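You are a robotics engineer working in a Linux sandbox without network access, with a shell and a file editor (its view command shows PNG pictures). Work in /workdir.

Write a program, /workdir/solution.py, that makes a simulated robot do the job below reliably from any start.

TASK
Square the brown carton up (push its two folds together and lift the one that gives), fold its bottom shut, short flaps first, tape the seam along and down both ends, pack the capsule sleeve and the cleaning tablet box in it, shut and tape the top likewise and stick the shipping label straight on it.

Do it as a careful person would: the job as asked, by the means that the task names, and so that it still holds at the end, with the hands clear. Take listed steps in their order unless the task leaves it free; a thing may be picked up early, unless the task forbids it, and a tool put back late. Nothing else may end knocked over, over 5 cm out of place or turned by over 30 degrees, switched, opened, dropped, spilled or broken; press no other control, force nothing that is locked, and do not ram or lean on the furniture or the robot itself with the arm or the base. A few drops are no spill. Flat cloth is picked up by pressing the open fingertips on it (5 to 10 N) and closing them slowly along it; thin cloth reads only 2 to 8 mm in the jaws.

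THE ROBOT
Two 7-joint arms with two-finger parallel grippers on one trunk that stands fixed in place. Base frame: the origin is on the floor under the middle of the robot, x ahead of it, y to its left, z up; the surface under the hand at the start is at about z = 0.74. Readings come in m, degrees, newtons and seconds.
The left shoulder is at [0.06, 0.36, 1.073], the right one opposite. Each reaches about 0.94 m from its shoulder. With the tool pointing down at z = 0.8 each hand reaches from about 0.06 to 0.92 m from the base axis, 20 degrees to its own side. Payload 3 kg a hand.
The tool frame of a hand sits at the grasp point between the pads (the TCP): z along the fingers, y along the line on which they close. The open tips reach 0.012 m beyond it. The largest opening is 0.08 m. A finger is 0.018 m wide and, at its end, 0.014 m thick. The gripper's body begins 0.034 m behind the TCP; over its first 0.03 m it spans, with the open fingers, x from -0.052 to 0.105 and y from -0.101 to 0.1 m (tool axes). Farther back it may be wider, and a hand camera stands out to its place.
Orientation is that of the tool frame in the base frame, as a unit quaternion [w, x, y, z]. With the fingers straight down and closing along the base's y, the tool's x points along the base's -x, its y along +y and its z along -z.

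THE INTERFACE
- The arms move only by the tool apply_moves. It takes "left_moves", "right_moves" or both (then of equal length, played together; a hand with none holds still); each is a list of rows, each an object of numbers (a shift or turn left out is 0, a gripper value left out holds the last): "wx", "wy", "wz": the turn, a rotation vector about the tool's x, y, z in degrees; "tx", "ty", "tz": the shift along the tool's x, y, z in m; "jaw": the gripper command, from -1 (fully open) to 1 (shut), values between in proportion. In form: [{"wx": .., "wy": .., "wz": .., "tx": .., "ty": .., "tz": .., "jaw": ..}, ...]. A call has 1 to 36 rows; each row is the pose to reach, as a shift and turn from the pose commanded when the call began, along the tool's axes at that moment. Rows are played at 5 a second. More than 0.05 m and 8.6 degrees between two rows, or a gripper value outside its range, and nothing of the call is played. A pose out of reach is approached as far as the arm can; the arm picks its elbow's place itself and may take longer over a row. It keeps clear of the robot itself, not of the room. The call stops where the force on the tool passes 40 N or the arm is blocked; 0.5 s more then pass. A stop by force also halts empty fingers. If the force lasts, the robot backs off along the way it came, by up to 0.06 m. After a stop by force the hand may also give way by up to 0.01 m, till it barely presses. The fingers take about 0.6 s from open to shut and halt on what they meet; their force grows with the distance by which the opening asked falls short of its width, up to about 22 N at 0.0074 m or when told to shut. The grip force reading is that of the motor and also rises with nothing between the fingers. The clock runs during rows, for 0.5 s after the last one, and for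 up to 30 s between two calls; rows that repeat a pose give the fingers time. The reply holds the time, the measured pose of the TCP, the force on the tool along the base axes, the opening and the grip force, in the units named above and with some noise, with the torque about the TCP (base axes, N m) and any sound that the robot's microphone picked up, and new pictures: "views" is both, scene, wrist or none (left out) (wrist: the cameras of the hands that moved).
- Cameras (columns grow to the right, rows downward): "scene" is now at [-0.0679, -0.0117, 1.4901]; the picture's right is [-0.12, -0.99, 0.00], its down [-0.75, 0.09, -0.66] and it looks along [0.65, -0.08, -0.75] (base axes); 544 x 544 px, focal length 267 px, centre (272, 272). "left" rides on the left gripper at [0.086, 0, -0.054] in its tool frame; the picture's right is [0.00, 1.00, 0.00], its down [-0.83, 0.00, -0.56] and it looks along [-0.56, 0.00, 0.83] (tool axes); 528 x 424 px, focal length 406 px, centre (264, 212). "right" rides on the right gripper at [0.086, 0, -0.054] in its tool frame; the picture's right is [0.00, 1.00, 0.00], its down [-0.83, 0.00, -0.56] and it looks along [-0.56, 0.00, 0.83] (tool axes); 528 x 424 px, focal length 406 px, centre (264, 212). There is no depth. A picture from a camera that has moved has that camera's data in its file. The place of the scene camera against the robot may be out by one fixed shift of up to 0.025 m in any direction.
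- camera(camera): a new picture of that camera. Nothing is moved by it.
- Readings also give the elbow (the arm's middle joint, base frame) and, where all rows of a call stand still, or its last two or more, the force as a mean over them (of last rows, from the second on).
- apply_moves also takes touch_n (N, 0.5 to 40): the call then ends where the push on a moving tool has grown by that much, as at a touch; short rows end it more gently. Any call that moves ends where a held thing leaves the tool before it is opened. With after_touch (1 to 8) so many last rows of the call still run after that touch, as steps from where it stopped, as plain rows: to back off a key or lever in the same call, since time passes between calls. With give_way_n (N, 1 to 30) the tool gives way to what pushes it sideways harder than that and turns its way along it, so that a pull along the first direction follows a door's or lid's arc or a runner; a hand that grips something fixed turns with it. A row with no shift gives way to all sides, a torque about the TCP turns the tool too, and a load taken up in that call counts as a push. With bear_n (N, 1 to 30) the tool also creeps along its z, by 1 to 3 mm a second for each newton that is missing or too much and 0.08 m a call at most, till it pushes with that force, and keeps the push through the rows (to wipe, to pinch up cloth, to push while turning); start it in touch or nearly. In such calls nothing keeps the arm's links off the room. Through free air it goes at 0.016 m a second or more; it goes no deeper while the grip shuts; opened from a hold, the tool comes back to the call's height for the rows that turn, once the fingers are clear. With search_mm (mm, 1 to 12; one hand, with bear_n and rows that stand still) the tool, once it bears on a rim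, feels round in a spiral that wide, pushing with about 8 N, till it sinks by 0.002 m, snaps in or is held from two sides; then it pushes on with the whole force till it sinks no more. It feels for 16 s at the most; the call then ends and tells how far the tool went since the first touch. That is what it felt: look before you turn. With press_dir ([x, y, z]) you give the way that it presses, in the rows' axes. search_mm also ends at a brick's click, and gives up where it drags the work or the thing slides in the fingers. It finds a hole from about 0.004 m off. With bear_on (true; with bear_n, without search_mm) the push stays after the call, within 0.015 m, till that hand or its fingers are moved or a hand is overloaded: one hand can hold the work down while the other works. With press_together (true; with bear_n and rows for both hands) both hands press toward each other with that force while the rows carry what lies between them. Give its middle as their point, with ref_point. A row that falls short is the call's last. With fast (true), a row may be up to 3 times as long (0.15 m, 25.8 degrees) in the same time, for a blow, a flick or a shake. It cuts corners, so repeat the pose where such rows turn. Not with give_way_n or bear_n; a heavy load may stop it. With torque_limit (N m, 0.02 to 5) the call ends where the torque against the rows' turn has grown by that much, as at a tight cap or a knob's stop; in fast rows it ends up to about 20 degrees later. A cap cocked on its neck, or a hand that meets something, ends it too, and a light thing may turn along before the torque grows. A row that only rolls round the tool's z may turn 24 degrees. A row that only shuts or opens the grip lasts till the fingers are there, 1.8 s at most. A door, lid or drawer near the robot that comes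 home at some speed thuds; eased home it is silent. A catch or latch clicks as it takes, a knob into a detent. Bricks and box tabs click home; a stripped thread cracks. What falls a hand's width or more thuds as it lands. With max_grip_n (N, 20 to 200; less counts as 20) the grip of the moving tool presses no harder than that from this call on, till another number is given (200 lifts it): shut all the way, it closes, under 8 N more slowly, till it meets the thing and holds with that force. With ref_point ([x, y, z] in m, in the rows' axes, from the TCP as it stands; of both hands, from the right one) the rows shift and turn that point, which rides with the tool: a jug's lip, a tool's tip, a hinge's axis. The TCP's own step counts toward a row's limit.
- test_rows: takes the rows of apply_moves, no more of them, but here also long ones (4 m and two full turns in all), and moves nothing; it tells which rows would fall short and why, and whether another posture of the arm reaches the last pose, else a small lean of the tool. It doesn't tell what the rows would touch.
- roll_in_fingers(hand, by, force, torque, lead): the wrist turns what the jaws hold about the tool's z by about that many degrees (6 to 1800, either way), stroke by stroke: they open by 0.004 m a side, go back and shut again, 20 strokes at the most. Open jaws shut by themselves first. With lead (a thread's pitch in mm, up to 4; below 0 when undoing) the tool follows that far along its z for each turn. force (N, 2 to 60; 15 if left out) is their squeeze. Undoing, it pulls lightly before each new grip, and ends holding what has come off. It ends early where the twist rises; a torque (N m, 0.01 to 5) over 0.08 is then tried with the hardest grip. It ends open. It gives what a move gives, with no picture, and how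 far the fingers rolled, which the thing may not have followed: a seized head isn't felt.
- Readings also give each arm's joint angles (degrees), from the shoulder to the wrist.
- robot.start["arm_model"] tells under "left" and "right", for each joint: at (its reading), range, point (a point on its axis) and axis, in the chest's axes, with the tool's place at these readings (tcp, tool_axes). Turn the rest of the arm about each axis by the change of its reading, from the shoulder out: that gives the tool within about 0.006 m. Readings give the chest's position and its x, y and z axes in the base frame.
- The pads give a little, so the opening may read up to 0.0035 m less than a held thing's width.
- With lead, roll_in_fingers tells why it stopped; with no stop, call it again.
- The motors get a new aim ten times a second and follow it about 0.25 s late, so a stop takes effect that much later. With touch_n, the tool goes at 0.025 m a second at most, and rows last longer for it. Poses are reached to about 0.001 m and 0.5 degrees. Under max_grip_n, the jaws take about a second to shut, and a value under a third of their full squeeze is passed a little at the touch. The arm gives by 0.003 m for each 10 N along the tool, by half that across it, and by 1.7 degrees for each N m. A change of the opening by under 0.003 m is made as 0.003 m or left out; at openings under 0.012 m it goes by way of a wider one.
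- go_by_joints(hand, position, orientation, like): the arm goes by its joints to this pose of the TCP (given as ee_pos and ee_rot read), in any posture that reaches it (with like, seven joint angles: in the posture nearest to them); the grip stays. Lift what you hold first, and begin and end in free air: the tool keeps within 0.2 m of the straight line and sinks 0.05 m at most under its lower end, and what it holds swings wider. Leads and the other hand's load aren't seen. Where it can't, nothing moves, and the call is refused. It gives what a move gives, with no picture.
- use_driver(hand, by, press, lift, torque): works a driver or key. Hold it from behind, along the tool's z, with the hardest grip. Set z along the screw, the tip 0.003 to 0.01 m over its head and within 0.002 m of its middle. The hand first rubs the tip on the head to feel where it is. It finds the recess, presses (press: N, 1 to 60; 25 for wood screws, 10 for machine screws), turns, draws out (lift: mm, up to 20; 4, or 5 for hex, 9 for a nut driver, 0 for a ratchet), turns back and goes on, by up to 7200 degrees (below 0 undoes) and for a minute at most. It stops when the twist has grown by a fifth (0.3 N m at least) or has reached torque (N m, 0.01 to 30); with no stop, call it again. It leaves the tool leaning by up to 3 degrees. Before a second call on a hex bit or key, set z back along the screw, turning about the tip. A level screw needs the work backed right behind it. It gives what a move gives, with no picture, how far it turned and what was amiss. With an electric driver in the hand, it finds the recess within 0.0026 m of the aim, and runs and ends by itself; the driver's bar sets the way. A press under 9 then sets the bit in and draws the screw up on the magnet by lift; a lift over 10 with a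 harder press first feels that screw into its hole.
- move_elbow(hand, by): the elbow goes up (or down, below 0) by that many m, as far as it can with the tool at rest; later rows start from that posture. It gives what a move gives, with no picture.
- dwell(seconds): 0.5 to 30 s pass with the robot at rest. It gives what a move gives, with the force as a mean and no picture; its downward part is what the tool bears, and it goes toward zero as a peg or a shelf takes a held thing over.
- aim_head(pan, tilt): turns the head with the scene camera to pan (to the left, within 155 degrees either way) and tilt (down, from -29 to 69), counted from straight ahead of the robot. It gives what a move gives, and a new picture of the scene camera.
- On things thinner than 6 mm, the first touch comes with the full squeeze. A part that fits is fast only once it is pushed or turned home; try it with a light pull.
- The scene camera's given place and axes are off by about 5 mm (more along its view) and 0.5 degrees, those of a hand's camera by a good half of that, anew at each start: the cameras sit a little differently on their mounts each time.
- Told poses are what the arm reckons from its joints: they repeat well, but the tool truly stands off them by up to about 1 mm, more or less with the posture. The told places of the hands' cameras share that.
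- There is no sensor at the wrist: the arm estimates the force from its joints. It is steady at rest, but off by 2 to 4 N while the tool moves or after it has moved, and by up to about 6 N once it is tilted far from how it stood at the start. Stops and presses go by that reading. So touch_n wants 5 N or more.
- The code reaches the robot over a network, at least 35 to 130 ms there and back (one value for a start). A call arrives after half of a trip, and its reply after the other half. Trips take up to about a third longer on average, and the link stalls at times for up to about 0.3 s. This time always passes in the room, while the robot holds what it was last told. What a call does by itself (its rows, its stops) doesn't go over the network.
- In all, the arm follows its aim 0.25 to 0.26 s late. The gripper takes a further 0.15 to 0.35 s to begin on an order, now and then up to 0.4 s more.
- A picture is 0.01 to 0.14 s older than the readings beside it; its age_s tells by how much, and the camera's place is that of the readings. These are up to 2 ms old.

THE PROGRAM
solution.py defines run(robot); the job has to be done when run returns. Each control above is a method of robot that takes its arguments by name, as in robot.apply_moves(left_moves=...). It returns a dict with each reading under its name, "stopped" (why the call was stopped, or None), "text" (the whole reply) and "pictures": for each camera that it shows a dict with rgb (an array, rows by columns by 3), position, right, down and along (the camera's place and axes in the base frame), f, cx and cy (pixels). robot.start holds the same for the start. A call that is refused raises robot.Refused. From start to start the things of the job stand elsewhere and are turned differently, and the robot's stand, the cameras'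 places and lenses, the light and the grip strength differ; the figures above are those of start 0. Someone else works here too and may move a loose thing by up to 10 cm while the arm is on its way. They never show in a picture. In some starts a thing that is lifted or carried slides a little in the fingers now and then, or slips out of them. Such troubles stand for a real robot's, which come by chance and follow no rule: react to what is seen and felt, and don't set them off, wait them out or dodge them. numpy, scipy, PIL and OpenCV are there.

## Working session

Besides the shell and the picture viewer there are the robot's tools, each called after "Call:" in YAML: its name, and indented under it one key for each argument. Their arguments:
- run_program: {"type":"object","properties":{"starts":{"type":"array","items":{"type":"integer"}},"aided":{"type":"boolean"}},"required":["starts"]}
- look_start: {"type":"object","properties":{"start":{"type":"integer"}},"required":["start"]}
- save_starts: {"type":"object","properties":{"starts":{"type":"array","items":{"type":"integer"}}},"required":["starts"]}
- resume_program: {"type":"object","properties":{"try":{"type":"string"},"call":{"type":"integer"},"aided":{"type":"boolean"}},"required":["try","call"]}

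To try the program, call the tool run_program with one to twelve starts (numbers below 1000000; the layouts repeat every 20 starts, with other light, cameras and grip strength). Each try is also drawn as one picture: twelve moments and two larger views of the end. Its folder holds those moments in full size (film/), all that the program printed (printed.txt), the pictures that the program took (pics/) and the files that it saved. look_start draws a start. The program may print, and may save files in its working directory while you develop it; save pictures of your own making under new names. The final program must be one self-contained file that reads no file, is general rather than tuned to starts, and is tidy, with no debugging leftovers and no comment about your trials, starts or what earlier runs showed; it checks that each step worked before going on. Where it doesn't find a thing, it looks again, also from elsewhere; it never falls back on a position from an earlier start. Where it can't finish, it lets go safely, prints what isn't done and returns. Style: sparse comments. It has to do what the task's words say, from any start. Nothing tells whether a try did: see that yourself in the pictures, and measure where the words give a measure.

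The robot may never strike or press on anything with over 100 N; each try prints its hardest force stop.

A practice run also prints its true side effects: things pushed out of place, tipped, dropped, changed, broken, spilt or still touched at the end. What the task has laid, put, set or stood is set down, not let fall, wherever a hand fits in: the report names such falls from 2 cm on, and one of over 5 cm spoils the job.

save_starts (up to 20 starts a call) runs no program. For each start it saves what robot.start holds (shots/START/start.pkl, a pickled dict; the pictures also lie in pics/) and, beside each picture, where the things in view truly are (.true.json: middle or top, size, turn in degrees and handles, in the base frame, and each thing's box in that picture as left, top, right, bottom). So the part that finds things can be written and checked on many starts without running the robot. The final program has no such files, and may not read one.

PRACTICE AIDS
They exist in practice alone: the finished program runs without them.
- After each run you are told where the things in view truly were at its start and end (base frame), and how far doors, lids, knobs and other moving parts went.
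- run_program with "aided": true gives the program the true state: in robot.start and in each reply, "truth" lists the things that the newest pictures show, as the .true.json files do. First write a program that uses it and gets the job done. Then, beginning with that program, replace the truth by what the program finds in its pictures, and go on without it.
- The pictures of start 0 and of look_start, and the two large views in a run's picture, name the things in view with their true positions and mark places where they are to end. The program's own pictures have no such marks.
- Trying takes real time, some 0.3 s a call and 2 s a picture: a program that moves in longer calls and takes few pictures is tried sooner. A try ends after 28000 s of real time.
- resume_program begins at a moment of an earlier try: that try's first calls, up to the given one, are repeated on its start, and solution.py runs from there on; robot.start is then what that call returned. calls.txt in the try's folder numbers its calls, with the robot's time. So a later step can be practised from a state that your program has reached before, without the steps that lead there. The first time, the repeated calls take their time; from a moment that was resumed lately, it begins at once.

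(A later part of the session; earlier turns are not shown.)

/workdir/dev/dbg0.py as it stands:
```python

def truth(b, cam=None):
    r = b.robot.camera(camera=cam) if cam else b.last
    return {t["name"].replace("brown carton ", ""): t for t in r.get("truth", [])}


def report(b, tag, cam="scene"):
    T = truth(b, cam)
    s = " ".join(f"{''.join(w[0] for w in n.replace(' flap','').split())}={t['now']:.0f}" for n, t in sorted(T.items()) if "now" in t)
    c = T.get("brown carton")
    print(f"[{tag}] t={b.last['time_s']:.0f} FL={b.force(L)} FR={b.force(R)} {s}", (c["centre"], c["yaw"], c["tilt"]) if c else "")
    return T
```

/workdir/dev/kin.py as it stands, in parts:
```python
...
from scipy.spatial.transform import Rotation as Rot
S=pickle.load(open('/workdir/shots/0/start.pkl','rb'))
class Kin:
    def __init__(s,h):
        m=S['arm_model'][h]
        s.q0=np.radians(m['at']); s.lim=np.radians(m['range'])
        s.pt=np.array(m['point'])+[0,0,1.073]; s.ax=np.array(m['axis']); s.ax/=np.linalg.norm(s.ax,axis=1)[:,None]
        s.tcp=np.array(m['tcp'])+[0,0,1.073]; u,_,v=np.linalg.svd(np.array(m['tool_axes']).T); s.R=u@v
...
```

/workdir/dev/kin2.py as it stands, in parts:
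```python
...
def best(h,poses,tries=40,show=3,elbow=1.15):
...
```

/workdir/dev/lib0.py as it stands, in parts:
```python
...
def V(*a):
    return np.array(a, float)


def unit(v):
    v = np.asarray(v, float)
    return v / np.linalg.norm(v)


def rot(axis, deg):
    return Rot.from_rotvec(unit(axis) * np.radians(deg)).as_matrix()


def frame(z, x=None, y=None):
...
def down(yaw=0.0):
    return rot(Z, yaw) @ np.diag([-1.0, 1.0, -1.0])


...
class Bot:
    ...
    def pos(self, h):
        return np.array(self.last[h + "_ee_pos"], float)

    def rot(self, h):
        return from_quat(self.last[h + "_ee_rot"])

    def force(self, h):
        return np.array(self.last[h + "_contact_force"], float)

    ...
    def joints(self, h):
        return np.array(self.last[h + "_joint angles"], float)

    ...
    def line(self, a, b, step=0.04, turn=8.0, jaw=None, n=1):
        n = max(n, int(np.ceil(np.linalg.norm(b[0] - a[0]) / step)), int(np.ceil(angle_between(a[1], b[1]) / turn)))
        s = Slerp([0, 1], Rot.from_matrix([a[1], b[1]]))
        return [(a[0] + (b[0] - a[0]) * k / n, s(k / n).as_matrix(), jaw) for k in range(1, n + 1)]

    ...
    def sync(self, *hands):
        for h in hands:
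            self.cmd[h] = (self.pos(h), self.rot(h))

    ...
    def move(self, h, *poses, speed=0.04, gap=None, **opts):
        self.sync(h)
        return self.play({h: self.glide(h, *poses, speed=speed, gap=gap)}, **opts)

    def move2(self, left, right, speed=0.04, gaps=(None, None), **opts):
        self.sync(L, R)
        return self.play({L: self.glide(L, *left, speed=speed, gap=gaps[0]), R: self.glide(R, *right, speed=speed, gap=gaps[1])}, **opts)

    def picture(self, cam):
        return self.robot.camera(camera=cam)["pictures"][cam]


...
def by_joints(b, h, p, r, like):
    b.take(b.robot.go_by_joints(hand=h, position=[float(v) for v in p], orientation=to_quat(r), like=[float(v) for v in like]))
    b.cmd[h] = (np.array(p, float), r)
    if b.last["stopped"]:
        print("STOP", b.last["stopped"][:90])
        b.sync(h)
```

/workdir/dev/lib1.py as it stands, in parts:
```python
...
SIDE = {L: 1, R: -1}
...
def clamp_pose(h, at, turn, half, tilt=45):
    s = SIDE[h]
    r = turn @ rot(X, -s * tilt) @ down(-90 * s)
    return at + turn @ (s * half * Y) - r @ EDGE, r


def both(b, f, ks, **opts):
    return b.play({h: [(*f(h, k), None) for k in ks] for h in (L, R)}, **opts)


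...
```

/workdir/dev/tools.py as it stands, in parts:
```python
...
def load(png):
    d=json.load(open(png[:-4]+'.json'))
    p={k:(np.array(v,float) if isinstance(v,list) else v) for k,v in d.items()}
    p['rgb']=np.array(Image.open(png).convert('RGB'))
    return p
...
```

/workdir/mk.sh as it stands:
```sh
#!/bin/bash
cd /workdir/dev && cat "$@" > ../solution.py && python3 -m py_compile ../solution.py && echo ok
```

Call:
resume_program:
  try: "018_start14"
  call: 36
  aided: true

```text
start 14: the program ran to its end; ended at 134 s after 13 calls; force stops 0; side effects: order carton left is still touched; picture: runs/020_start14/film.png
truly, at the start (base frame, m): capsule sleeve middle [0.65, -0.02, 0.76], turned -87.0 degrees; brown carton inside top [0.4, -0.05, 0.813], turned -90.0 degrees; cleaning tablet box middle [0.61, -0.207, 0.757], turned 77.0 degrees; shipping label middle [0.595, 0.21, 0.815], turned -90.0 degrees; long dark post middle [0.615, 0.405, 0.832], turned -90.0 degrees; label feeder middle [0.621, 0.21, 0.777], turned -90.0 degrees; long dark post middle [0.615, 0.455, 0.832], turned -90.0 degrees; short pale post middle [0.615, 0.505, 0.818], turned -90.0 degrees; brown carton back top flap middle [0.531, -0.19, 0.751], turned to 0.0 degrees (shut 90.0, open 0.0); post rack middle [0.615, 0.48, 0.758], turned -90.0 degrees; brown carton back wall middle [0.445, -0.19, 0.751], turned to 178.0 degrees (shut 90.0, open 0.0); short pale post middle [0.615, 0.555, 0.818], turned -90.0 degrees; red tape gun middle [0.509, -0.426, 0.769], turned 10.0 degrees; brown carton back bottom flap middle [0.359, -0.19, 0.751], turned to 0.0 degrees (shut 90.0, open 0.0); brown carton front top flap middle [0.531, -0.05, 0.742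], turned to 0.0 degrees (shut 90.0, open 0.0); brown carton left top flap middle [0.527, -0.02, 0.748], turned to 0.0 degrees (shut 90.0, open 0.0)
truly, at the end (base frame, m): brown carton middle [0.451, -0.078, 0.742], turned -87.0 degrees; capsule sleeve middle [0.65, -0.02, 0.76], turned -87.0 degrees; cleaning tablet box middle [0.61, -0.207, 0.757], turned 77.0 degrees; brown carton left wall middle [0.447, 0.007, 0.812], turned to 75.5 degrees (shut 90.0, open 0.0); brown carton right wall middle [0.457, -0.197, 0.811], turned to 75.5 degrees (shut 90.0, open 0.0); brown carton right bottom flap middle [0.375, -0.201, 0.811], turned to -0.0 degrees (shut 90.0, open 0.0); brown carton left bottom flap middle [0.365, 0.003, 0.812], turned to -0.0 degrees (shut 90.0, open 0.0); brown carton left top flap middle [0.529, 0.011, 0.812], turned to 0.0 degrees (shut 90.0, open 0.0); brown carton right top flap middle [0.54, -0.193, 0.811], turned to -0.0 degrees (shut 90.0, open 0.0); brown carton back wall middle [0.453, -0.112, 0.881], turned to 104.5 degrees (shut 90.0, open 0.0); brown carton back bottom flap middle [0.367, -0.117, 0.881], turned to 0.0 degrees (shut 90.0, open 0.0); brown carton back top flap middle [0.539, -0.108, 0.881], turned to 0.0 degrees (shut 90.0, open 0.0); brown carton front bottom flap middle [0.365, -0.082, 0.742], turned to 0.1 degrees (shut 90.0, open 0.0); brown carton front top flap middle [0.538, -0.073, 0.742], turned to 0.0 degrees (shut 90.0, open 0.0); red tape gun middle [0.509, -0.426, 0.769], turned 10.0 degrees; label feeder middle [0.621, 0.21, 0.777], turned -90.0 degrees
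truly, parts that move: brown carton back top flap turns from 90 (shut) to 0 (open) degrees: 0 at the start, 0 to 0 on the way, 0 at the end; brown carton back wall turns from 90 (shut) to 0 (open) degrees: 178 at the start, 89.8 to 178 on the way, 104.5 at the end; brown carton back bottom flap turns from 90 (shut) to 0 (open) degrees: 0 at the start, 0 to 0 on the way, 0 at the end; brown carton front top flap turns from 90 (shut) to 0 (open) degrees: 0 at the start, 0 to 0 on the way, 0 at the end; brown carton left top flap turns from 90 (shut) to 0 (open) degrees: 0 at the start, 0 to 0 on the way, 0 at the end; brown carton left wall turns from 90 (shut) to 0 (open) degrees: 90.2 at the start, 65.7 to 90.2 on the way, 75.5 at the end; brown carton right wall turns from 90 (shut) to 0 (open) degrees: 90.2 at the start, 65.7 to 90.2 on the way, 75.5 at the end; brown carton left bottom flap turns from 90 (shut) to 0 (open) degrees: -0 at the start, -0 to -0 on the way, -0 at the end
[a] t=115 FL=[-2.4  9.  -2.2] FR=[ 0.  -6.2  2.4] bb=0 bt=0 bw=90 fb=0 ft=0 lb=-0 lt=-0 lw=90 rb=0 rt=0 rw=90 ([0.447, -0.101, 0.742], -90.0, 0)
0.1015 [-2.4  9.1 -2.2] [ 0.1 -6.2  2.5] [ 0.   2.5 -0.4] [ 0.4 -2.6  0.2] [[0.447, 0.001, 0.814], [0.447, -0.202, 0.814]] 89.8
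  up [-2.7  9.  -2.4] [-0.9 -7.2  2.4] [ 0.3  2.5 -0.3] [ 0.3 -2.7  0.4] [[0.447, 0.001, 0.814], [0.448, -0.202, 0.814]] 90.5
  off [-2.7  3.1 -0.9] [ 0.2 -1.9  2.3] [ 0.  -0.3 -0.3] [ 0.9 -0.1 -0.1] [[0.447, 0.001, 0.814], [0.448, -0.202, 0.814]] 90.6
0.1 [-1.7 11.1 -2.1] [  0.4 -10.5   1.5] [ 0.3  3.7 -0.4] [-0.1 -4.2 -0.2] [[0.447, 0.002, 0.814], [0.448, -0.202, 0.814]] 90.7
  up [-0.9 12.5 -2.3] [ 1.3 -8.1  1.3] [ 0.5  3.7 -0.5] [ 0.5 -4.  -0.4] [[0.447, 0.002, 0.814], [0.448, -0.202, 0.814]] 91.0
  off [-0.8  3.  -1.2] [ 1.2 -0.5  0.5] [-0.1 -0.5 -0.1] [ 1.  -0.3 -0.2] [[0.447, 0.001, 0.814], [0.448, -0.202, 0.814]] 91.1
0.098 [-1.4 16.6 -0.5] [  0.6 -13.9   1.5] [ 0.4  5.5 -0.8] [ 0.7 -6.1 -0.2] [[0.447, 0.002, 0.814], [0.448, -0.202, 0.814]] 91.4
  up [-1.4 15.4 -1. ] [  1.5 -14.6   1.4] [ 0.7  6.4 -1.4] [ 0.4 -5.4 -0.5] [[0.447, 0.002, 0.814], [0.448, -0.201, 0.814]] 91.5
  off [-0.6  3.2 -0.3] [-0.9 -1.4  1.7] [-0.3 -0.1 -0.2] [ 0.6 -0.2 -0.6] [[0.447, 0.002, 0.814], [0.449, -0.202, 0.814]] 91.7
0.096 [-1.2  7.7 -1. ] [-0.7 -6.9  0.6] [-0.4  1.4 -0.9] [ 0.3 -2.   0. ] [[0.447, -0.003, 0.813], [0.456, -0.2, 0.863]] 112.2
  up [-1.5  5.4 -3.1] [-0.1 -3.3  2.9] [-0.2 -0.4  0.2] [ 0.5 -0.6 -0.7] [[0.447, -0.004, 0.813], [0.457, -0.199, 0.87]] 114.3
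  off [-1.8  3.7  0.8] [-0.3 -0.1  2.6] [ 0.4 -0.4  0. ] [ 1.  -0.2 -0.2] [[0.447, 0.007, 0.812], [0.457, -0.197, 0.811]] 104.5
```

```bash
cd /workdir/dev; cat > e1.py <<'EOF'

def run(robot):
    b = Bot(robot)
    c0 = V(0.447, -0.10, 0.8135 + 0.015)
    def pose(h, half, up=0, dx=0, tilt=45):
        return clamp_pose(h, c0 + up * Z + dx * X, rot(Y, -20), half, tilt)
    for h in (L, R):
        b.cmd[h] = pose(h, 0.1015)
    def show(tag):
        T = truth(b)
        e = [(b.pos(h) - b.cmd[h][0]) * 1000 for h in (L, R)]
        print(tag, b.force(L), b.force(R), e[0].round(1), e[1].round(1), [(T.get(n) or {}).get("centre") for n in ("left wall", "right wall")], (T.get("back wall") or {}).get("now"))
    b.picture(L)
    b.picture(R)
    report(b, "a")
    print(b.last["text"])
    for dx in (0.005, 0.01, 0):
        both(b, lambda h, k: pose(h, 0.1015, 0, dx), [0, 0, 0])
        show(dx)
    both(b, lambda h, k: pose(h, 0.106, 0, 0, k), [50, 55, 60, 65])
    both(b, lambda h, k: pose(h, 0.1015, 0, 0, 65), [0, 0, 0])
    show("65")
    both(b, lambda h, k: pose(h, 0.1015, k, 0, 65), [0.003, 0.006, 0.01, 0.01])
    show("up")
EOF
../mk.sh lib0.py dbg0.py lib1.py e1.py
```

```text
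ok
```

Call:
resume_program:
  try: "018_start14"
  call: 36
  aided: true

```text
start 14: the program ran to its end; ended at 123 s after 9 calls; force stops 0; side effects: order carton right is still touched; order carton left is still touched; picture: runs/021_start14/film.png
truly, at the start (base frame, m): capsule sleeve middle [0.65, -0.02, 0.76], turned -87.0 degrees; brown carton inside top [0.4, -0.05, 0.813], turned -90.0 degrees; cleaning tablet box middle [0.61, -0.207, 0.757], turned 77.0 degrees; shipping label middle [0.595, 0.21, 0.815], turned -90.0 degrees; long dark post middle [0.615, 0.405, 0.832], turned -90.0 degrees; label feeder middle [0.621, 0.21, 0.777], turned -90.0 degrees; long dark post middle [0.615, 0.455, 0.832], turned -90.0 degrees; short pale post middle [0.615, 0.505, 0.818], turned -90.0 degrees; brown carton back top flap middle [0.531, -0.19, 0.751], turned to 0.0 degrees (shut 90.0, open 0.0); post rack middle [0.615, 0.48, 0.758], turned -90.0 degrees; brown carton back wall middle [0.445, -0.19, 0.751], turned to 178.0 degrees (shut 90.0, open 0.0); short pale post middle [0.615, 0.555, 0.818], turned -90.0 degrees; red tape gun middle [0.509, -0.426, 0.769], turned 10.0 degrees; brown carton back bottom flap middle [0.359, -0.19, 0.751], turned to 0.0 degrees (shut 90.0, open 0.0); brown carton front top flap middle [0.531, -0.05, 0.742], turned to 0.0 degrees (shut 90.0, open 0.0); brown carton left top flap middle [0.527, -0.02, 0.748], turned to 0.0 degrees (shut 90.0, open 0.0)
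truly, at the end (base frame, m): brown carton middle [0.448, -0.099, 0.742], turned -90.0 degrees; capsule sleeve middle [0.65, -0.02, 0.76], turned -87.0 degrees; cleaning tablet box middle [0.61, -0.207, 0.757], turned 77.0 degrees; brown carton left wall middle [0.447, 0.002, 0.814], turned to 88.8 degrees (shut 90.0, open 0.0); brown carton right wall middle [0.449, -0.202, 0.814], turned to 88.8 degrees (shut 90.0, open 0.0); brown carton left bottom flap middle [0.364, 0.001, 0.814], turned to -0.0 degrees (shut 90.0, open 0.0); brown carton left top flap middle [0.529, 0.002, 0.814], turned to -0.0 degrees (shut 90.0, open 0.0); brown carton right top flap middle [0.531, -0.201, 0.813], turned to 0.0 degrees (shut 90.0, open 0.0); brown carton right bottom flap middle [0.366, -0.203, 0.813], turned to 0.0 degrees (shut 90.0, open 0.0); brown carton back wall middle [0.448, -0.102, 0.885], turned to 91.2 degrees (shut 90.0, open 0.0); brown carton back top flap middle [0.534, -0.101, 0.885], turned to 0.0 degrees (shut 90.0, open 0.0); brown carton back bottom flap middle [0.361, -0.102, 0.885], turned to 0.0 degrees (shut 90.0, open 0.0); brown carton front bottom flap middle [0.361, -0.1, 0.742], turned to 0.1 degrees (shut 90.0, open 0.0); brown carton front top flap middle [0.534, -0.098, 0.742], turned to 0.0 degrees (shut 90.0, open 0.0); red tape gun middle [0.509, -0.426, 0.769], turned 10.0 degrees; label feeder middle [0.621, 0.21, 0.777], turned -90.0 degrees
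truly, parts that move: brown carton back top flap turns from 90 (shut) to 0 (open) degrees: 0 at the start, 0 to 0 on the way, 0 at the end; brown carton back wall turns from 90 (shut) to 0 (open) degrees: 178 at the start, 89.8 to 178 on the way, 91.2 at the end; brown carton back bottom flap turns from 90 (shut) to 0 (open) degrees: 0 at the start, 0 to 0 on the way, 0 at the end; brown carton front top flap turns from 90 (shut) to 0 (open) degrees: 0 at the start, 0 to 0 on the way, 0 at the end; brown carton left top flap turns from 90 (shut) to 0 (open) degrees: 0 at the start, 0 to 0 on the way, -0 at the end; brown carton left wall turns from 90 (shut) to 0 (open) degrees: 90.2 at the start, 88.8 to 90.2 on the way, 88.8 at the end; brown carton right wall turns from 90 (shut) to 0 (open) degrees: 90.2 at the start, 88.8 to 90.2 on the way, 88.8 at the end; brown carton left bottom flap turns from 90 (shut) to 0 (open) degrees: -0 at the start, -0 to -0 on the way, -0 at the end
[a] t=115 FL=[-2.4  9.  -2.2] FR=[ 0.  -6.2  2.4] bb=0 bt=0 bw=90 fb=0 ft=0 lb=-0 lt=-0 lw=90 rb=0 rt=0 rw=90 ([0.447, -0.101, 0.742], -90.0, 0)
time_s: 115.1
left_ee_pos: [0.4463, 0.0188, 0.8301]
left_ee_rot: [0.38, 0.689, 0.599, -0.15]
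left_contact_force: [-2.4, 9.0, -2.2]
left_mean force: [-2.43, 8.97, -2.19]
left_ft_torque: [-0.74, -0.3, 0.01]
left_finger_gap: 0.0449
left_finger_force: 0.0
left_joint angles: [52.9, 19.1, -13.5, 138.3, 128.6, 33.2, -179.1]
left_elbow: [0.183, 0.229, 1.3451]
right_ee_pos: [0.4467, -0.2189, 0.8306]
right_ee_rot: [-0.379, 0.692, -0.596, -0.153]
right_contact_force: [0.0, -6.2, 2.4]
right_mean force: [-0.02, -6.09, 2.35]
right_ft_torque: [-0.09, 0.23, -0.22]
right_finger_gap: 0.0458
right_finger_force: 0.1
right_joint angles: [14.0, 9.6, -3.9, 153.1, 102.6, 42.6, -184.2]
right_elbow: [0.191, -0.333, 1.3709]
left joints allow a turn about the tool's z of: [30.0, -360.0]
right joints allow a turn about the tool's z of: [300.0, -20.0]
chest position: [0.0, 0.0001, 1.0729]
chest axes: [[1.0, 0.0, 0.0], [0.0, 1.0, 0.0], [0.0, 0.0, 1.0]]
head pan, tilt: [-0.6, 39.2]
stops so far: 1, the hardest at 49 N
0.005 [-3.2  8.2 -2.9] [-0.2 -7.5  2.4] [ 0.4  2.5 -0.3] [ 0.3 -2.3  0.3] [[0.447, 0.002, 0.814], [0.447, -0.202, 0.814]] 90.1
0.01 [-3.9  8.7 -1.6] [-0.8 -7.3  2. ] [ 0.6  2.3 -0.3] [ 0.5 -2.6  0.2] [[0.447, 0.001, 0.814], [0.448, -0.202, 0.814]] 90.4
0 [-0.7  8.7 -0.5] [ 0.4 -6.   2.4] [ 0.2  2.2 -0.3] [ 1.2 -2.7  0. ] [[0.447, 0.001, 0.814], [0.448, -0.202, 0.814]] 90.6
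65 [-1.5  9.7 -0.7] [ 0.7 -7.3  1.7] [ 0.3  2.1 -0.6] [ 1.1 -3.3  0.7] [[0.447, 0.001, 0.814], [0.448, -0.202, 0.814]] 91.0
up [-0.4 10.  -2. ] [-0.1 -5.6  1.1] [ 0.   2.1 -0.4] [ 1.2 -3.   0.3] [[0.447, 0.002, 0.814], [0.449, -0.202, 0.814]] 91.2
```

```bash
cd /workdir/dev; cat > t1.py <<'EOF'
from kin2 import *
for h in (L,R):
    s=SIDE[h]
    for name,r in (('A',frame(-s*Y,x=Z)),('B',rot(X,-s*60)@down(0)),('C',rot(X,-s*25)@down(0))):
        p=V(0.447,-0.1+s*0.115,0.865)
        print(name)
        best(h,[(p+0.13*Z,r),(p+0.07*Z,r),(p,r)],show=1,elbow=1.2)
EOF
python3 t1.py
```

```text
A
 left score 1.20 err 0.000 margin 30 sig 0.106 elbowz 1.27 step 15 [-37  15  59 144 104  69  23] [-27  42  46 136  96  60   7]
B
 left score 1.24 err 0.000 margin 31 sig 0.107 elbowz 1.34 step 15 [ 80  -4 -49 143  91  45 -43] [ 78  24 -48 140 111  65 -58]
C
 left score 1.28 err 0.000 margin 37 sig 0.102 elbowz 1.32 step 18 [-48 -32  81 136  69  57  -9] [-73 -33 113 136  85  46 -24]
A
 right score 1.02 err 0.000 margin 25 sig 0.083 elbowz 1.28 step 17 [ 46   9 -56 149  84 101  25] [ 38  40 -45 141  94 117  10]
B
 right score 0.91 err 0.000 margin 23 sig 0.133 elbowz 1.37 step 16 [-39 -14  37 151  74  75 -49] [-40  14  40 149  74  54 -65]
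C
 right score 0.82 err 0.000 margin 20 sig 0.085 elbowz 1.39 step 15 [-21 -22  34 151  48  53 -21] [-22   2  40 153  55  28 -32]
```

```bash
cd /workdir/dev; cat > arm.py <<'EOF'


def turn_matrix(axis, angle):
    x, y, z = axis
    k = np.array([[0, -z, y], [z, 0, -x], [-y, x, 0]])
    return np.eye(3) + np.sin(angle) * k + (1 - np.cos(angle)) * k @ k


class Arm:
    """Kinematics, to choose postures that keep the elbow up and the joints off their limits."""

    def __init__(self, model, chest):
        self.q0 = np.radians(model["at"])
        self.low, self.high = np.radians(model["range"]).T
        self.points = np.array(model["point"]) + chest
        self.axes = np.array([unit(a) for a in model["axis"]])
        self.tcp = np.array(model["tcp"]) + chest
        self.tool = Rot.from_matrix(np.array(model["tool_axes"]).T).as_matrix()

    def forward(self, q):
        r, t, points, axes = np.eye(3), np.zeros(3), [], []
        for point, axis, angle in zip(self.points, self.axes, q - self.q0):
            points.append(r @ point + t)
            axes.append(r @ axis)
            m = turn_matrix(axes[-1], angle)
            r, t = m @ r, m @ (t - points[-1]) + points[-1]
        p, points, axes = r @ self.tcp + t, np.array(points), np.array(axes)
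        return p, r @ self.tool, points, np.vstack([np.cross(axes, p - points).T, 0.3 * axes.T])

    def solve(self, p, r, q, rounds):
        for _ in range(rounds):
            at, tool, points, jac = self.forward(q)
            miss = np.r_[p - at, 0.3 * Rot.from_matrix(r @ tool.T).as_rotvec()]
            if np.linalg.norm(miss) < 2e-4:
                break
            dq = jac.T @ np.linalg.solve(jac @ jac.T + 1e-4 * np.eye(6), miss)
            q = np.clip(q + dq * min(1, 0.4 / abs(dq).max()), self.low, self.high)
        return q, np.linalg.norm(miss), points, jac

    def rate(self, poses, q):
        worst = 1.5
        for p, r in poses:
            q, miss, points, jac = self.solve(p, r, q, 12)
            margin = np.degrees(np.minimum(q - self.low, self.high - q)).min()
            worst = min(worst, margin / 25, np.linalg.svd(jac, compute_uv=False)[-1] / 0.08,
                        (points[3][2] - 1.1) / 0.15, 1.6 - 300 * miss)
        return worst, q

    def posture(self, poses, tries=24):
        rng = np.random.default_rng(0)
        rated = []
        for _ in range(tries):
            q = np.radians([30, 10, 0, 130, 0, 60, -45] + rng.normal(size=7) * [40, 20, 40, 15, 70, 25, 70])
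            q, miss, _, _ = self.solve(*poses[0], np.clip(q, self.low, self.high), 40)
            if miss < 1e-3:
                rated.append((self.rate(poses, q)[0] - 0.1 * abs(q[2]), list(np.degrees(q))))
        return max(rated) if rated else (-9, None)
EOF
python3 - <<'EOF'
import pickle
S=pickle.load(open('/workdir/shots/0/start.pkl','rb'))
m={h:{k:v for k,v in S['arm_model'][h].items() if k!='slides'} for h in ('left','right')}
open('/workdir/dev/dbg1.py','w').write('\n\nMODEL = '+repr(m)+'''
ARM = {h: Arm(MODEL[h], V(0, 0, 1.073)) for h in (L, R)}


def dense(poses, step=0.06, turn=15):
    out = [poses[0]]
    for a, c in zip(poses, poses[1:]):
        out += [q[:2] for q in Bot.line(None, a, c, step, turn)]
    return out


def enter(b, h, poses, good=0.6):
    """Go to poses[0] in a posture that suits all of poses."""
    b.sync(h)
    arm = ARM[h]
    now, _ = arm.rate(dense([b.cmd[h]] + list(poses)), np.radians(b.joints(h)))
    best, like = (0, None) if now >= 0.9 else arm.posture(dense(list(poses)))
    if now >= min(0.9, best - 0.15):
        print("enter", h, "rows %.2f" % now)
        b.move(h, poses[0])
    else:
        print("enter", h, "joints %.2f > %.2f" % (best, now), np.round(like))
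        by_joints(b, h, *poses[0], like)
''')
print([k for k in S.keys()])
EOF
cat > e1.py <<'EOF'

def run(robot):
    b = Bot(robot)
    b.move2([(b.pos(L) + V(0, 0.04, 0.1), None)], [(b.pos(R) + V(0, -0.04, 0.13), None)])
    c0 = V(0.447, -0.1005, 0.86)
    def show(tag):
        T = truth(b)
        e = [(b.pos(h) - b.cmd[h][0]) * 1000 for h in (L, R)]
        print(tag, b.force(L), b.force(R), e[0].round(1), e[1].round(1), [(T.get(n) or {}).get("centre") for n in ("left wall", "right wall")], (T.get("back wall") or {}).get("now"))
    for name in "ABC":
        def pose(h, half, up=0, dx=0):
            s = SIDE[h]
            r, tip = {"A": (frame(-s * Y, x=Z), V(0, 0, 0.012)), "B": (rot(X, -s * 65) @ down(0), V(0, -s * 0.014, 0.012)), "C": (rot(X, -s * 25) @ down(0), V(0, s * 0.04, 0.012))}[name]
            return c0 + V(dx, s * half, up + (0.005 if name == "C" else 0)) - r @ tip, r
        gap = {"A": 0.04, "B": 0, "C": 0.08}[name]
        for h in (L, R):
            enter(b, h, [pose(h, 0.16, 0.17), pose(h, 0.115, 0)])
        b.move2([pose(L, 0.115, 0.05), pose(L, 0.115)], [pose(R, 0.115, 0.05), pose(R, 0.115)], gaps=(gap, gap))
        report(b, name)
        both(b, lambda h, k: pose(h, k), [0.11, 0.106, 0.104, 0.1015, 0.1015])
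        show("sq")
        both(b, lambda h, k: pose(h, 0.1015, 0, k), [0.003, 0.006, 0.008])
        show("x")
        both(b, lambda h, k: pose(h, 0.1015, k, 0), [0, 0, 0.003, 0.006, 0.008])
        show("z")
        both(b, lambda h, k: pose(h, 0.1015, k, 0), [0.004, 0, 0])
        b.move2([pose(L, 0.115), pose(L, 0.115, 0.05), pose(L, 0.16, 0.17)], [pose(R, 0.115), pose(R, 0.115, 0.05), pose(R, 0.16, 0.17)])
EOF
../mk.sh lib0.py arm.py dbg0.py dbg1.py lib1.py e1.py
```

```text
['stopped', 'text', 'time_s', 'left_ee_pos', 'left_ee_rot', 'left_contact_force', 'left_ft_torque', 'left_finger_gap', 'left_finger_force', 'left_joint angles', 'left_elbow', 'right_ee_pos', 'right_ee_rot', 'right_contact_force', 'right_ft_torque', 'right_finger_gap', 'right_finger_force', 'right_joint angles', 'right_elbow', 'chest position', 'chest axes', 'head pan, tilt', 'pictures', 'arm_model']
ok
```

Call:
resume_program:
  try: "015_start14"
  call: 31
  aided: true

```text
start 14: the program ran to its end; ended at 153 s after 28 calls; force stops 0; side effects: none; picture: runs/022_start14/film.png
truly, at the start (base frame, m): capsule sleeve middle [0.65, -0.02, 0.76], turned -87.0 degrees; brown carton inside top [0.4, -0.05, 0.813], turned -90.0 degrees; cleaning tablet box middle [0.61, -0.207, 0.757], turned 77.0 degrees; shipping label middle [0.595, 0.21, 0.815], turned -90.0 degrees; long dark post middle [0.615, 0.405, 0.832], turned -90.0 degrees; label feeder middle [0.621, 0.21, 0.777], turned -90.0 degrees; long dark post middle [0.615, 0.455, 0.832], turned -90.0 degrees; short pale post middle [0.615, 0.505, 0.818], turned -90.0 degrees; brown carton back top flap middle [0.531, -0.19, 0.751], turned to 0.0 degrees (shut 90.0, open 0.0); post rack middle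 [0.615, 0.48, 0.758], turned -90.0 degrees; brown carton back wall middle [0.445, -0.19, 0.751], turned to 178.0 degrees (shut 90.0, open 0.0); short pale post middle [0.615, 0.555, 0.818], turned -90.0 degrees; red tape gun middle [0.509, -0.426, 0.769], turned 10.0 degrees; brown carton back bottom flap middle [0.359, -0.19, 0.751], turned to 0.0 degrees (shut 90.0, open 0.0); brown carton front top flap middle [0.531, -0.05, 0.742], turned to 0.0 degrees (shut 90.0, open 0.0); brown carton left top flap middle [0.527, -0.02, 0.748], turned to 0.0 degrees (shut 90.0, open 0.0)
truly, at the end (base frame, m): brown carton middle [0.447, -0.1, 0.742], turned -90.0 degrees; capsule sleeve middle [0.65, -0.02, 0.76], turned -87.0 degrees; cleaning tablet box middle [0.61, -0.207, 0.757], turned 77.0 degrees; shipping label middle [0.595, 0.21, 0.815], turned -90.0 degrees; brown carton back wall middle [0.447, -0.101, 0.885], turned to 90.4 degrees (shut 90.0, open 0.0); brown carton back bottom flap middle [0.361, -0.101, 0.885], turned to 0.0 degrees (shut 90.0, open 0.0); brown carton back top flap middle [0.534, -0.101, 0.885], turned to 0.0 degrees (shut 90.0, open 0.0); brown carton right wall middle [0.448, -0.202, 0.814], turned to 89.6 degrees (shut 90.0, open 0.0); brown carton left wall middle [0.447, 0.001, 0.814], turned to 89.6 degrees (shut 90.0, open 0.0); brown carton right bottom flap middle [0.365, -0.203, 0.813], turned to 0.0 degrees (shut 90.0, open 0.0); brown carton left bottom flap middle [0.364, 0.001, 0.814], turned to -0.0 degrees (shut 90.0, open 0.0); brown carton right top flap middle [0.53, -0.202, 0.813], turned to 0.0 degrees (shut 90.0, open 0.0); brown carton left top flap middle [0.529, 0.002, 0.814], turned to -0.0 degrees (shut 90.0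, open 0.0); brown carton front bottom flap middle [0.361, -0.1, 0.742], turned to 0.1 degrees (shut 90.0, open 0.0); brown carton front top flap middle [0.534, -0.1, 0.742], turned to 0.0 degrees (shut 90.0, open 0.0); red tape gun middle [0.509, -0.426, 0.769], turned 10.0 degrees
truly, parts that move: brown carton back top flap turns from 90 (shut) to 0 (open) degrees: 0 at the start, 0 to 0 on the way, 0 at the end; brown carton back wall turns from 90 (shut) to 0 (open) degrees: 178 at the start, 88.4 to 178 on the way, 90.4 at the end; brown carton back bottom flap turns from 90 (shut) to 0 (open) degrees: 0 at the start, 0 to 0 on the way, 0 at the end; brown carton front top flap turns from 90 (shut) to 0 (open) degrees: 0 at the start, 0 to 0 on the way, 0 at the end; brown carton left top flap turns from 90 (shut) to 0 (open) degrees: 0 at the start, 0 to 0 on the way, -0 at the end; brown carton right wall turns from 90 (shut) to 0 (open) degrees: 91.6 at the start, 89.6 to 91.6 on the way, 89.6 at the end; brown carton right bottom flap turns from 90 (shut) to 0 (open) degrees: 0 at the start, 0 to 0 on the way, 0 at the end; brown carton right top flap turns from 90 (shut) to 0 (open) degrees: 0 at the start, 0 to 0 on the way, 0 at the end
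enter left joints 1.00 > 0.57 [ 12.  -0.   1. 149. 101.  83.  31.]
enter right rows 1.08
[A] t=112 FL=[-3.1  5.1  3.1] FR=[ 0.1 -1.1  2.3] bb=0 bt=0 bw=88 fb=0 ft=0 lb=-0 lt=-0 lw=92 rb=0 rt=0 rw=92 ([0.447, -0.102, 0.742], -90.0, 0)
sq [-3.6 11.8  1.6] [ 0.9 -9.2  3.2] [0.  2.6 0.3] [ 0.3 -2.8  0.6] [[0.448, 0.001, 0.814], [0.448, -0.203, 0.814]] 89.9
x [-5.  10.6  2.2] [ 0.6 -6.2  3.4] [-0.1  2.6  0.3] [ 0.3 -2.8  0.7] [[0.456, 0.001, 0.814], [0.455, -0.203, 0.814]] 90.1
z [-2.9 12.5 -0.3] [ -0.7 -10.2   1.8] [ 0.   3.1 -0.3] [ 0.2 -2.7 -0.1] [[0.448, 0.001, 0.821], [0.447, -0.202, 0.821]] 90.1
enter left rows 1.01
enter right rows 0.95
[B] t=130 FL=[-2.   3.6  0.5] FR=[ 0.9 -1.2  1.7] bb=0 bt=0 bw=90 fb=0 ft=0 lb=-0 lt=-0 lw=90 rb=0 rt=0 rw=90 ([0.447, -0.101, 0.742], -90.0, 0)
sq [-1.1  8.7 -0.7] [ 1.7 -6.4  2.4] [-0.4  2.2  0. ] [ 0.5 -1.9  0.4] [[0.447, 0.001, 0.814], [0.448, -0.202, 0.814]] 90.2
x [-0.7  8.3  1.5] [ 0.2 -7.4  1.3] [-0.4  2.  -0.1] [ 0.9 -1.8  0.8] [[0.455, 0.001, 0.814], [0.456, -0.202, 0.814]] 90.2
z [ 0.2  8.7 -1.1] [ 0.  -5.8  1.3] [0.2 2.3 0.1] [ 0.9 -1.5 -0.3] [[0.447, 0.002, 0.822], [0.448, -0.202, 0.821]] 90.2
enter left rows 0.86
enter right rows 0.81
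[C] t=145 FL=[-1.   2.1  0.2] FR=[-0.7 -1.9  1. ] bb=0 bt=0 bw=90 fb=0 ft=0 lb=-0 lt=-0 lw=90 rb=0 rt=0 rw=90 ([0.447, -0.1, 0.742], -90.0, 0)
sq [-1.8  9.2 -0.8] [ 0.7 -9.   1.8] [ 0.4  2.9 -0.3] [ 0.3 -2.1  0.2] [[0.447, 0.002, 0.814], [0.448, -0.202, 0.814]] 90.3
x [-2.4  8.9 -1.4] [ 1.1 -8.2  1.4] [-0.6  2.8 -0.5] [ 0.  -2.2  0.1] [[0.454, 0.002, 0.814], [0.455, -0.202, 0.814]] 90.4
z [-2.5 10.  -2.5] [ 0.4 -7.9  1.1] [ 0.4  3.  -0.9] [ 0.5 -2.   0. ] [[0.447, 0.002, 0.822], [0.448, -0.202, 0.822]] 90.4
```

```bash
cd /workdir/dev; cat > e1.py <<'EOF'

def run(robot):
    b = Bot(robot)
    b.move2([(b.pos(L) + V(0, 0.04, 0.1), None)], [(b.pos(R) + V(0, -0.04, 0.13), None)])
    c0 = V(0.447, -0.1005, 0.86)
    def show():
        T = truth(b)
        return [(T.get(n) or {}).get("centre") for n in ("left wall", "right wall")], b.force(L)[1]
    first = True
    for tilt, skew, gap in ((85, 0, 0.04), (75, 0, 0.04), (60, 0, 0.04), (60, 0, 0), (60, 10, 0), (45, 10, 0), (45, 25, 0), (100, 0, 0.04)):
        def pose(h, half, up=0, dx=0):
            s = SIDE[h]
            r = rot(X, s * (90 - tilt)) @ frame(-s * Y, x=Z) @ rot(X, skew)
            corners = [V(x, y, 0.012) for x in (-0.009, 0.009) for y in (-gap / 2 - 0.014, gap / 2 + 0.014)]
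            lead = max((r @ c) @ (-s * Y) for c in corners)
            return c0 + V(dx, s * (half + lead), up + 0.025 - (r @ V(0, 0, 0.012))[2] - 0.012), r
        if first:
            for h in (L, R):
                enter(b, h, [pose(h, 0.16, 0.17), pose(h, 0.115, 0)])
        b.move2([pose(L, 0.125)], [pose(R, 0.125)], gaps=(gap, gap))
        if first:
            report(b, "")
        first = False
        both(b, lambda h, k: pose(h, k), [0.115, 0.11, 0.106, 0.104, 0.102, 0.102])
        a = show()
        both(b, lambda h, k: pose(h, 0.102, 0, k), [0.003, 0.006, 0.008])
        print(tilt, skew, gap, a, show())
        both(b, lambda h, k: pose(h, 0.102, 0, k), [0.004, 0, 0])
        b.move2([pose(L, 0.125)], [pose(R, 0.125)])
EOF
../mk.sh lib0.py arm.py dbg0.py dbg1.py lib1.py e1.py
```

```text
ok
```

Call:
resume_program:
  try: "015_start14"
  call: 31
  aided: true

```text
start 14: the program ran to its end; ended at 167 s after 44 calls; force stops 0; side effects: none; picture: runs/023_start14/film.png
truly, at the start (base frame, m): capsule sleeve middle [0.65, -0.02, 0.76], turned -87.0 degrees; brown carton inside top [0.4, -0.05, 0.813], turned -90.0 degrees; cleaning tablet box middle [0.61, -0.207, 0.757], turned 77.0 degrees; shipping label middle [0.595, 0.21, 0.815], turned -90.0 degrees; long dark post middle [0.615, 0.405, 0.832], turned -90.0 degrees; label feeder middle [0.621, 0.21, 0.777], turned -90.0 degrees; long dark post middle [0.615, 0.455, 0.832], turned -90.0 degrees; short pale post middle [0.615, 0.505, 0.818], turned -90.0 degrees; brown carton back top flap middle [0.531, -0.19, 0.751], turned to 0.0 degrees (shut 90.0, open 0.0); post rack middle [0.615, 0.48, 0.758], turned -90.0 degrees; brown carton back wall middle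 [0.445, -0.19, 0.751], turned to 178.0 degrees (shut 90.0, open 0.0); short pale post middle [0.615, 0.555, 0.818], turned -90.0 degrees; red tape gun middle [0.509, -0.426, 0.769], turned 10.0 degrees; brown carton back bottom flap middle [0.359, -0.19, 0.751], turned to 0.0 degrees (shut 90.0, open 0.0); brown carton front top flap middle [0.531, -0.05, 0.742], turned to 0.0 degrees (shut 90.0, open 0.0); brown carton left top flap middle [0.527, -0.02, 0.748], turned to 0.0 degrees (shut 90.0, open 0.0)
truly, at the end (base frame, m): brown carton middle [0.447, -0.096, 0.742], turned -90.0 degrees; capsule sleeve middle [0.65, -0.02, 0.76], turned -87.0 degrees; cleaning tablet box middle [0.61, -0.207, 0.757], turned 77.0 degrees; shipping label middle [0.595, 0.21, 0.815], turned -90.0 degrees; brown carton left wall middle [0.446, 0.003, 0.814], turned to 87.9 degrees (shut 90.0, open 0.0); brown carton right wall middle [0.447, -0.201, 0.814], turned to 87.9 degrees (shut 90.0, open 0.0); brown carton left bottom flap middle [0.364, 0.002, 0.814], turned to -0.0 degrees (shut 90.0, open 0.0); brown carton right bottom flap middle [0.365, -0.201, 0.813], turned to 0.0 degrees (shut 90.0, open 0.0); brown carton left top flap middle [0.529, 0.003, 0.814], turned to -0.0 degrees (shut 90.0, open 0.0); brown carton right top flap middle [0.53, -0.2, 0.813], turned to 0.0 degrees (shut 90.0, open 0.0); brown carton back wall middle [0.447, -0.101, 0.885], turned to 92.1 degrees (shut 90.0, open 0.0); brown carton back bottom flap middle [0.36, -0.102, 0.885], turned to 0.0 degrees (shut 90.0, open 0.0); brown carton back top flap middle [0.533, -0.101, 0.885], turned to 0.0 degrees (shut 90.0, open 0.0); brown carton front bottom flap middle [0.36, -0.097, 0.742],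 turned to 0.1 degrees (shut 90.0, open 0.0); brown carton front top flap middle [0.533, -0.096, 0.742], turned to 0.1 degrees (shut 90.0, open 0.0); red tape gun middle [0.509, -0.426, 0.769], turned 10.0 degrees
truly, parts that move: brown carton back top flap turns from 90 (shut) to 0 (open) degrees: 0 at the start, 0 to 0 on the way, 0 at the end; brown carton back wall turns from 90 (shut) to 0 (open) degrees: 178 at the start, 88.4 to 178 on the way, 92.1 at the end; brown carton back bottom flap turns from 90 (shut) to 0 (open) degrees: 0 at the start, 0 to 0 on the way, 0 at the end; brown carton front top flap turns from 90 (shut) to 0 (open) degrees: 0 at the start, 0 to 0.1 on the way, 0.1 at the end; brown carton left top flap turns from 90 (shut) to 0 (open) degrees: 0 at the start, 0 to 0 on the way, -0 at the end; brown carton right wall turns from 90 (shut) to 0 (open) degrees: 91.6 at the start, 87.9 to 91.6 on the way, 87.9 at the end; brown carton right bottom flap turns from 90 (shut) to 0 (open) degrees: 0 at the start, 0 to 0 on the way, 0 at the end; brown carton right top flap turns from 90 (shut) to 0 (open) degrees: 0 at the start, 0 to 0 on the way, 0 at the end
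enter left joints 0.99 > 0.72 [ 12.  -5.   3. 149.  99.  78.  36.]
enter right rows 1.06
[] t=112 FL=[-2.3  4.8  2.8] FR=[-0.3 -0.9  2.4] bb=0 bt=0 bw=88 fb=0 ft=0 lb=-0 lt=-0 lw=92 rb=0 rt=0 rw=92 ([0.447, -0.102, 0.742], -90.0, 0)
85 0 0.04 ([[0.447, 0.001, 0.814], [0.448, -0.203, 0.814]], np.float64(10.0)) ([[0.455, 0.001, 0.814], [0.455, -0.203, 0.814]], np.float64(9.6))
75 0 0.04 ([[0.448, 0.002, 0.814], [0.448, -0.202, 0.814]], np.float64(11.0)) ([[0.456, 0.002, 0.814], [0.455, -0.202, 0.814]], np.float64(10.9))
60 0 0.04 ([[0.448, 0.002, 0.814], [0.447, -0.202, 0.814]], np.float64(9.6)) ([[0.448, 0.002, 0.814], [0.447, -0.202, 0.814]], np.float64(9.0))
60 0 0 ([[0.448, 0.002, 0.814], [0.447, -0.202, 0.814]], np.float64(9.9)) ([[0.448, 0.002, 0.814], [0.447, -0.202, 0.814]], np.float64(9.5))
60 10 0 ([[0.448, 0.002, 0.814], [0.447, -0.202, 0.814]], np.float64(10.0)) ([[0.456, 0.002, 0.814], [0.455, -0.201, 0.814]], np.float64(6.7))
45 10 0 ([[0.447, 0.002, 0.814], [0.447, -0.202, 0.814]], np.float64(7.0)) ([[0.455, 0.002, 0.814], [0.454, -0.201, 0.814]], np.float64(7.2))
45 25 0 ([[0.447, 0.002, 0.814], [0.447, -0.201, 0.814]], np.float64(6.3)) ([[0.454, 0.002, 0.814], [0.455, -0.201, 0.814]], np.float64(4.7))
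100 0 0.04 ([[0.447, 0.002, 0.814], [0.447, -0.201, 0.814]], np.float64(8.4)) ([[0.454, 0.003, 0.814], [0.455, -0.201, 0.814]], np.float64(7.3))
```

```bash
cd /workdir/dev
cat > map.py <<'EOF'
import json,glob,numpy as np
from PIL import Image, ImageDraw
S=330
def things(i):
    T={}
    for f in sorted(glob.glob(f'/workdir/shots/{i}/pics/*.true.json')):
        for t in json.load(open(f))['things']: T[t['name']]=t
    return T
if __name__=='__main__':
  M=Image.new('RGB',(4*430,5*270),'white')
  for i in range(20):
    im=Image.new('RGB',(426,266),(225,230,240)); d=ImageDraw.Draw(im)
    def px(x,y): return (213-y*S, 266-(x-0.18)*S)
    for g in np.arange(-0.6,0.61,0.1): d.line([px(0,g),px(1,g)],fill=(150,150,150) if abs(g)<1e-6 else (205,205,215))
    for g in np.arange(0.2,1,0.1): d.line([px(g,-1),px(g,1)],fill=(150,150,150) if abs(g-0.5)<1e-6 else (205,205,215))
    def rect(c,s,yaw,col):
        a=np.radians(yaw); u=np.array([np.cos(a),np.sin(a)]); v=np.array([-u[1],u[0]])
        d.polygon([px(*(np.array(c[:2])+u*s[0]/2*k+v*s[1]/2*l)) for k,l in ((1,1),(1,-1),(-1,-1),(-1,1))],outline=col)
    T=things(i)
    for n,t in T.items():
        if 'size' in t and 'centre' in t and 'carton' not in n:
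            rect(t['centre'],t['size'],t['yaw'],'red' if 'gun' in n else 'purple' if 'sleeve' in n else 'blue' if 'tablet' in n else 'black')
    t=T.get('brown carton back wall')
    if t:
        a=np.radians(np.degrees(np.arctan2(t['axis'][1],t['axis'][0]))+90)
        u=np.array([np.cos(a),np.sin(a)])
        rect(np.array(t['centre'][:2])-u*0.07,(0.34,0.24),np.degrees(a),'brown')
    d.text((3,3),str(i),fill='black')
    M.paste(im,((i%4)*430,(i//4)*270))
  M.save('/workdir/pics/map.png')
EOF
python3 map.py
```

```text
(no output)
```

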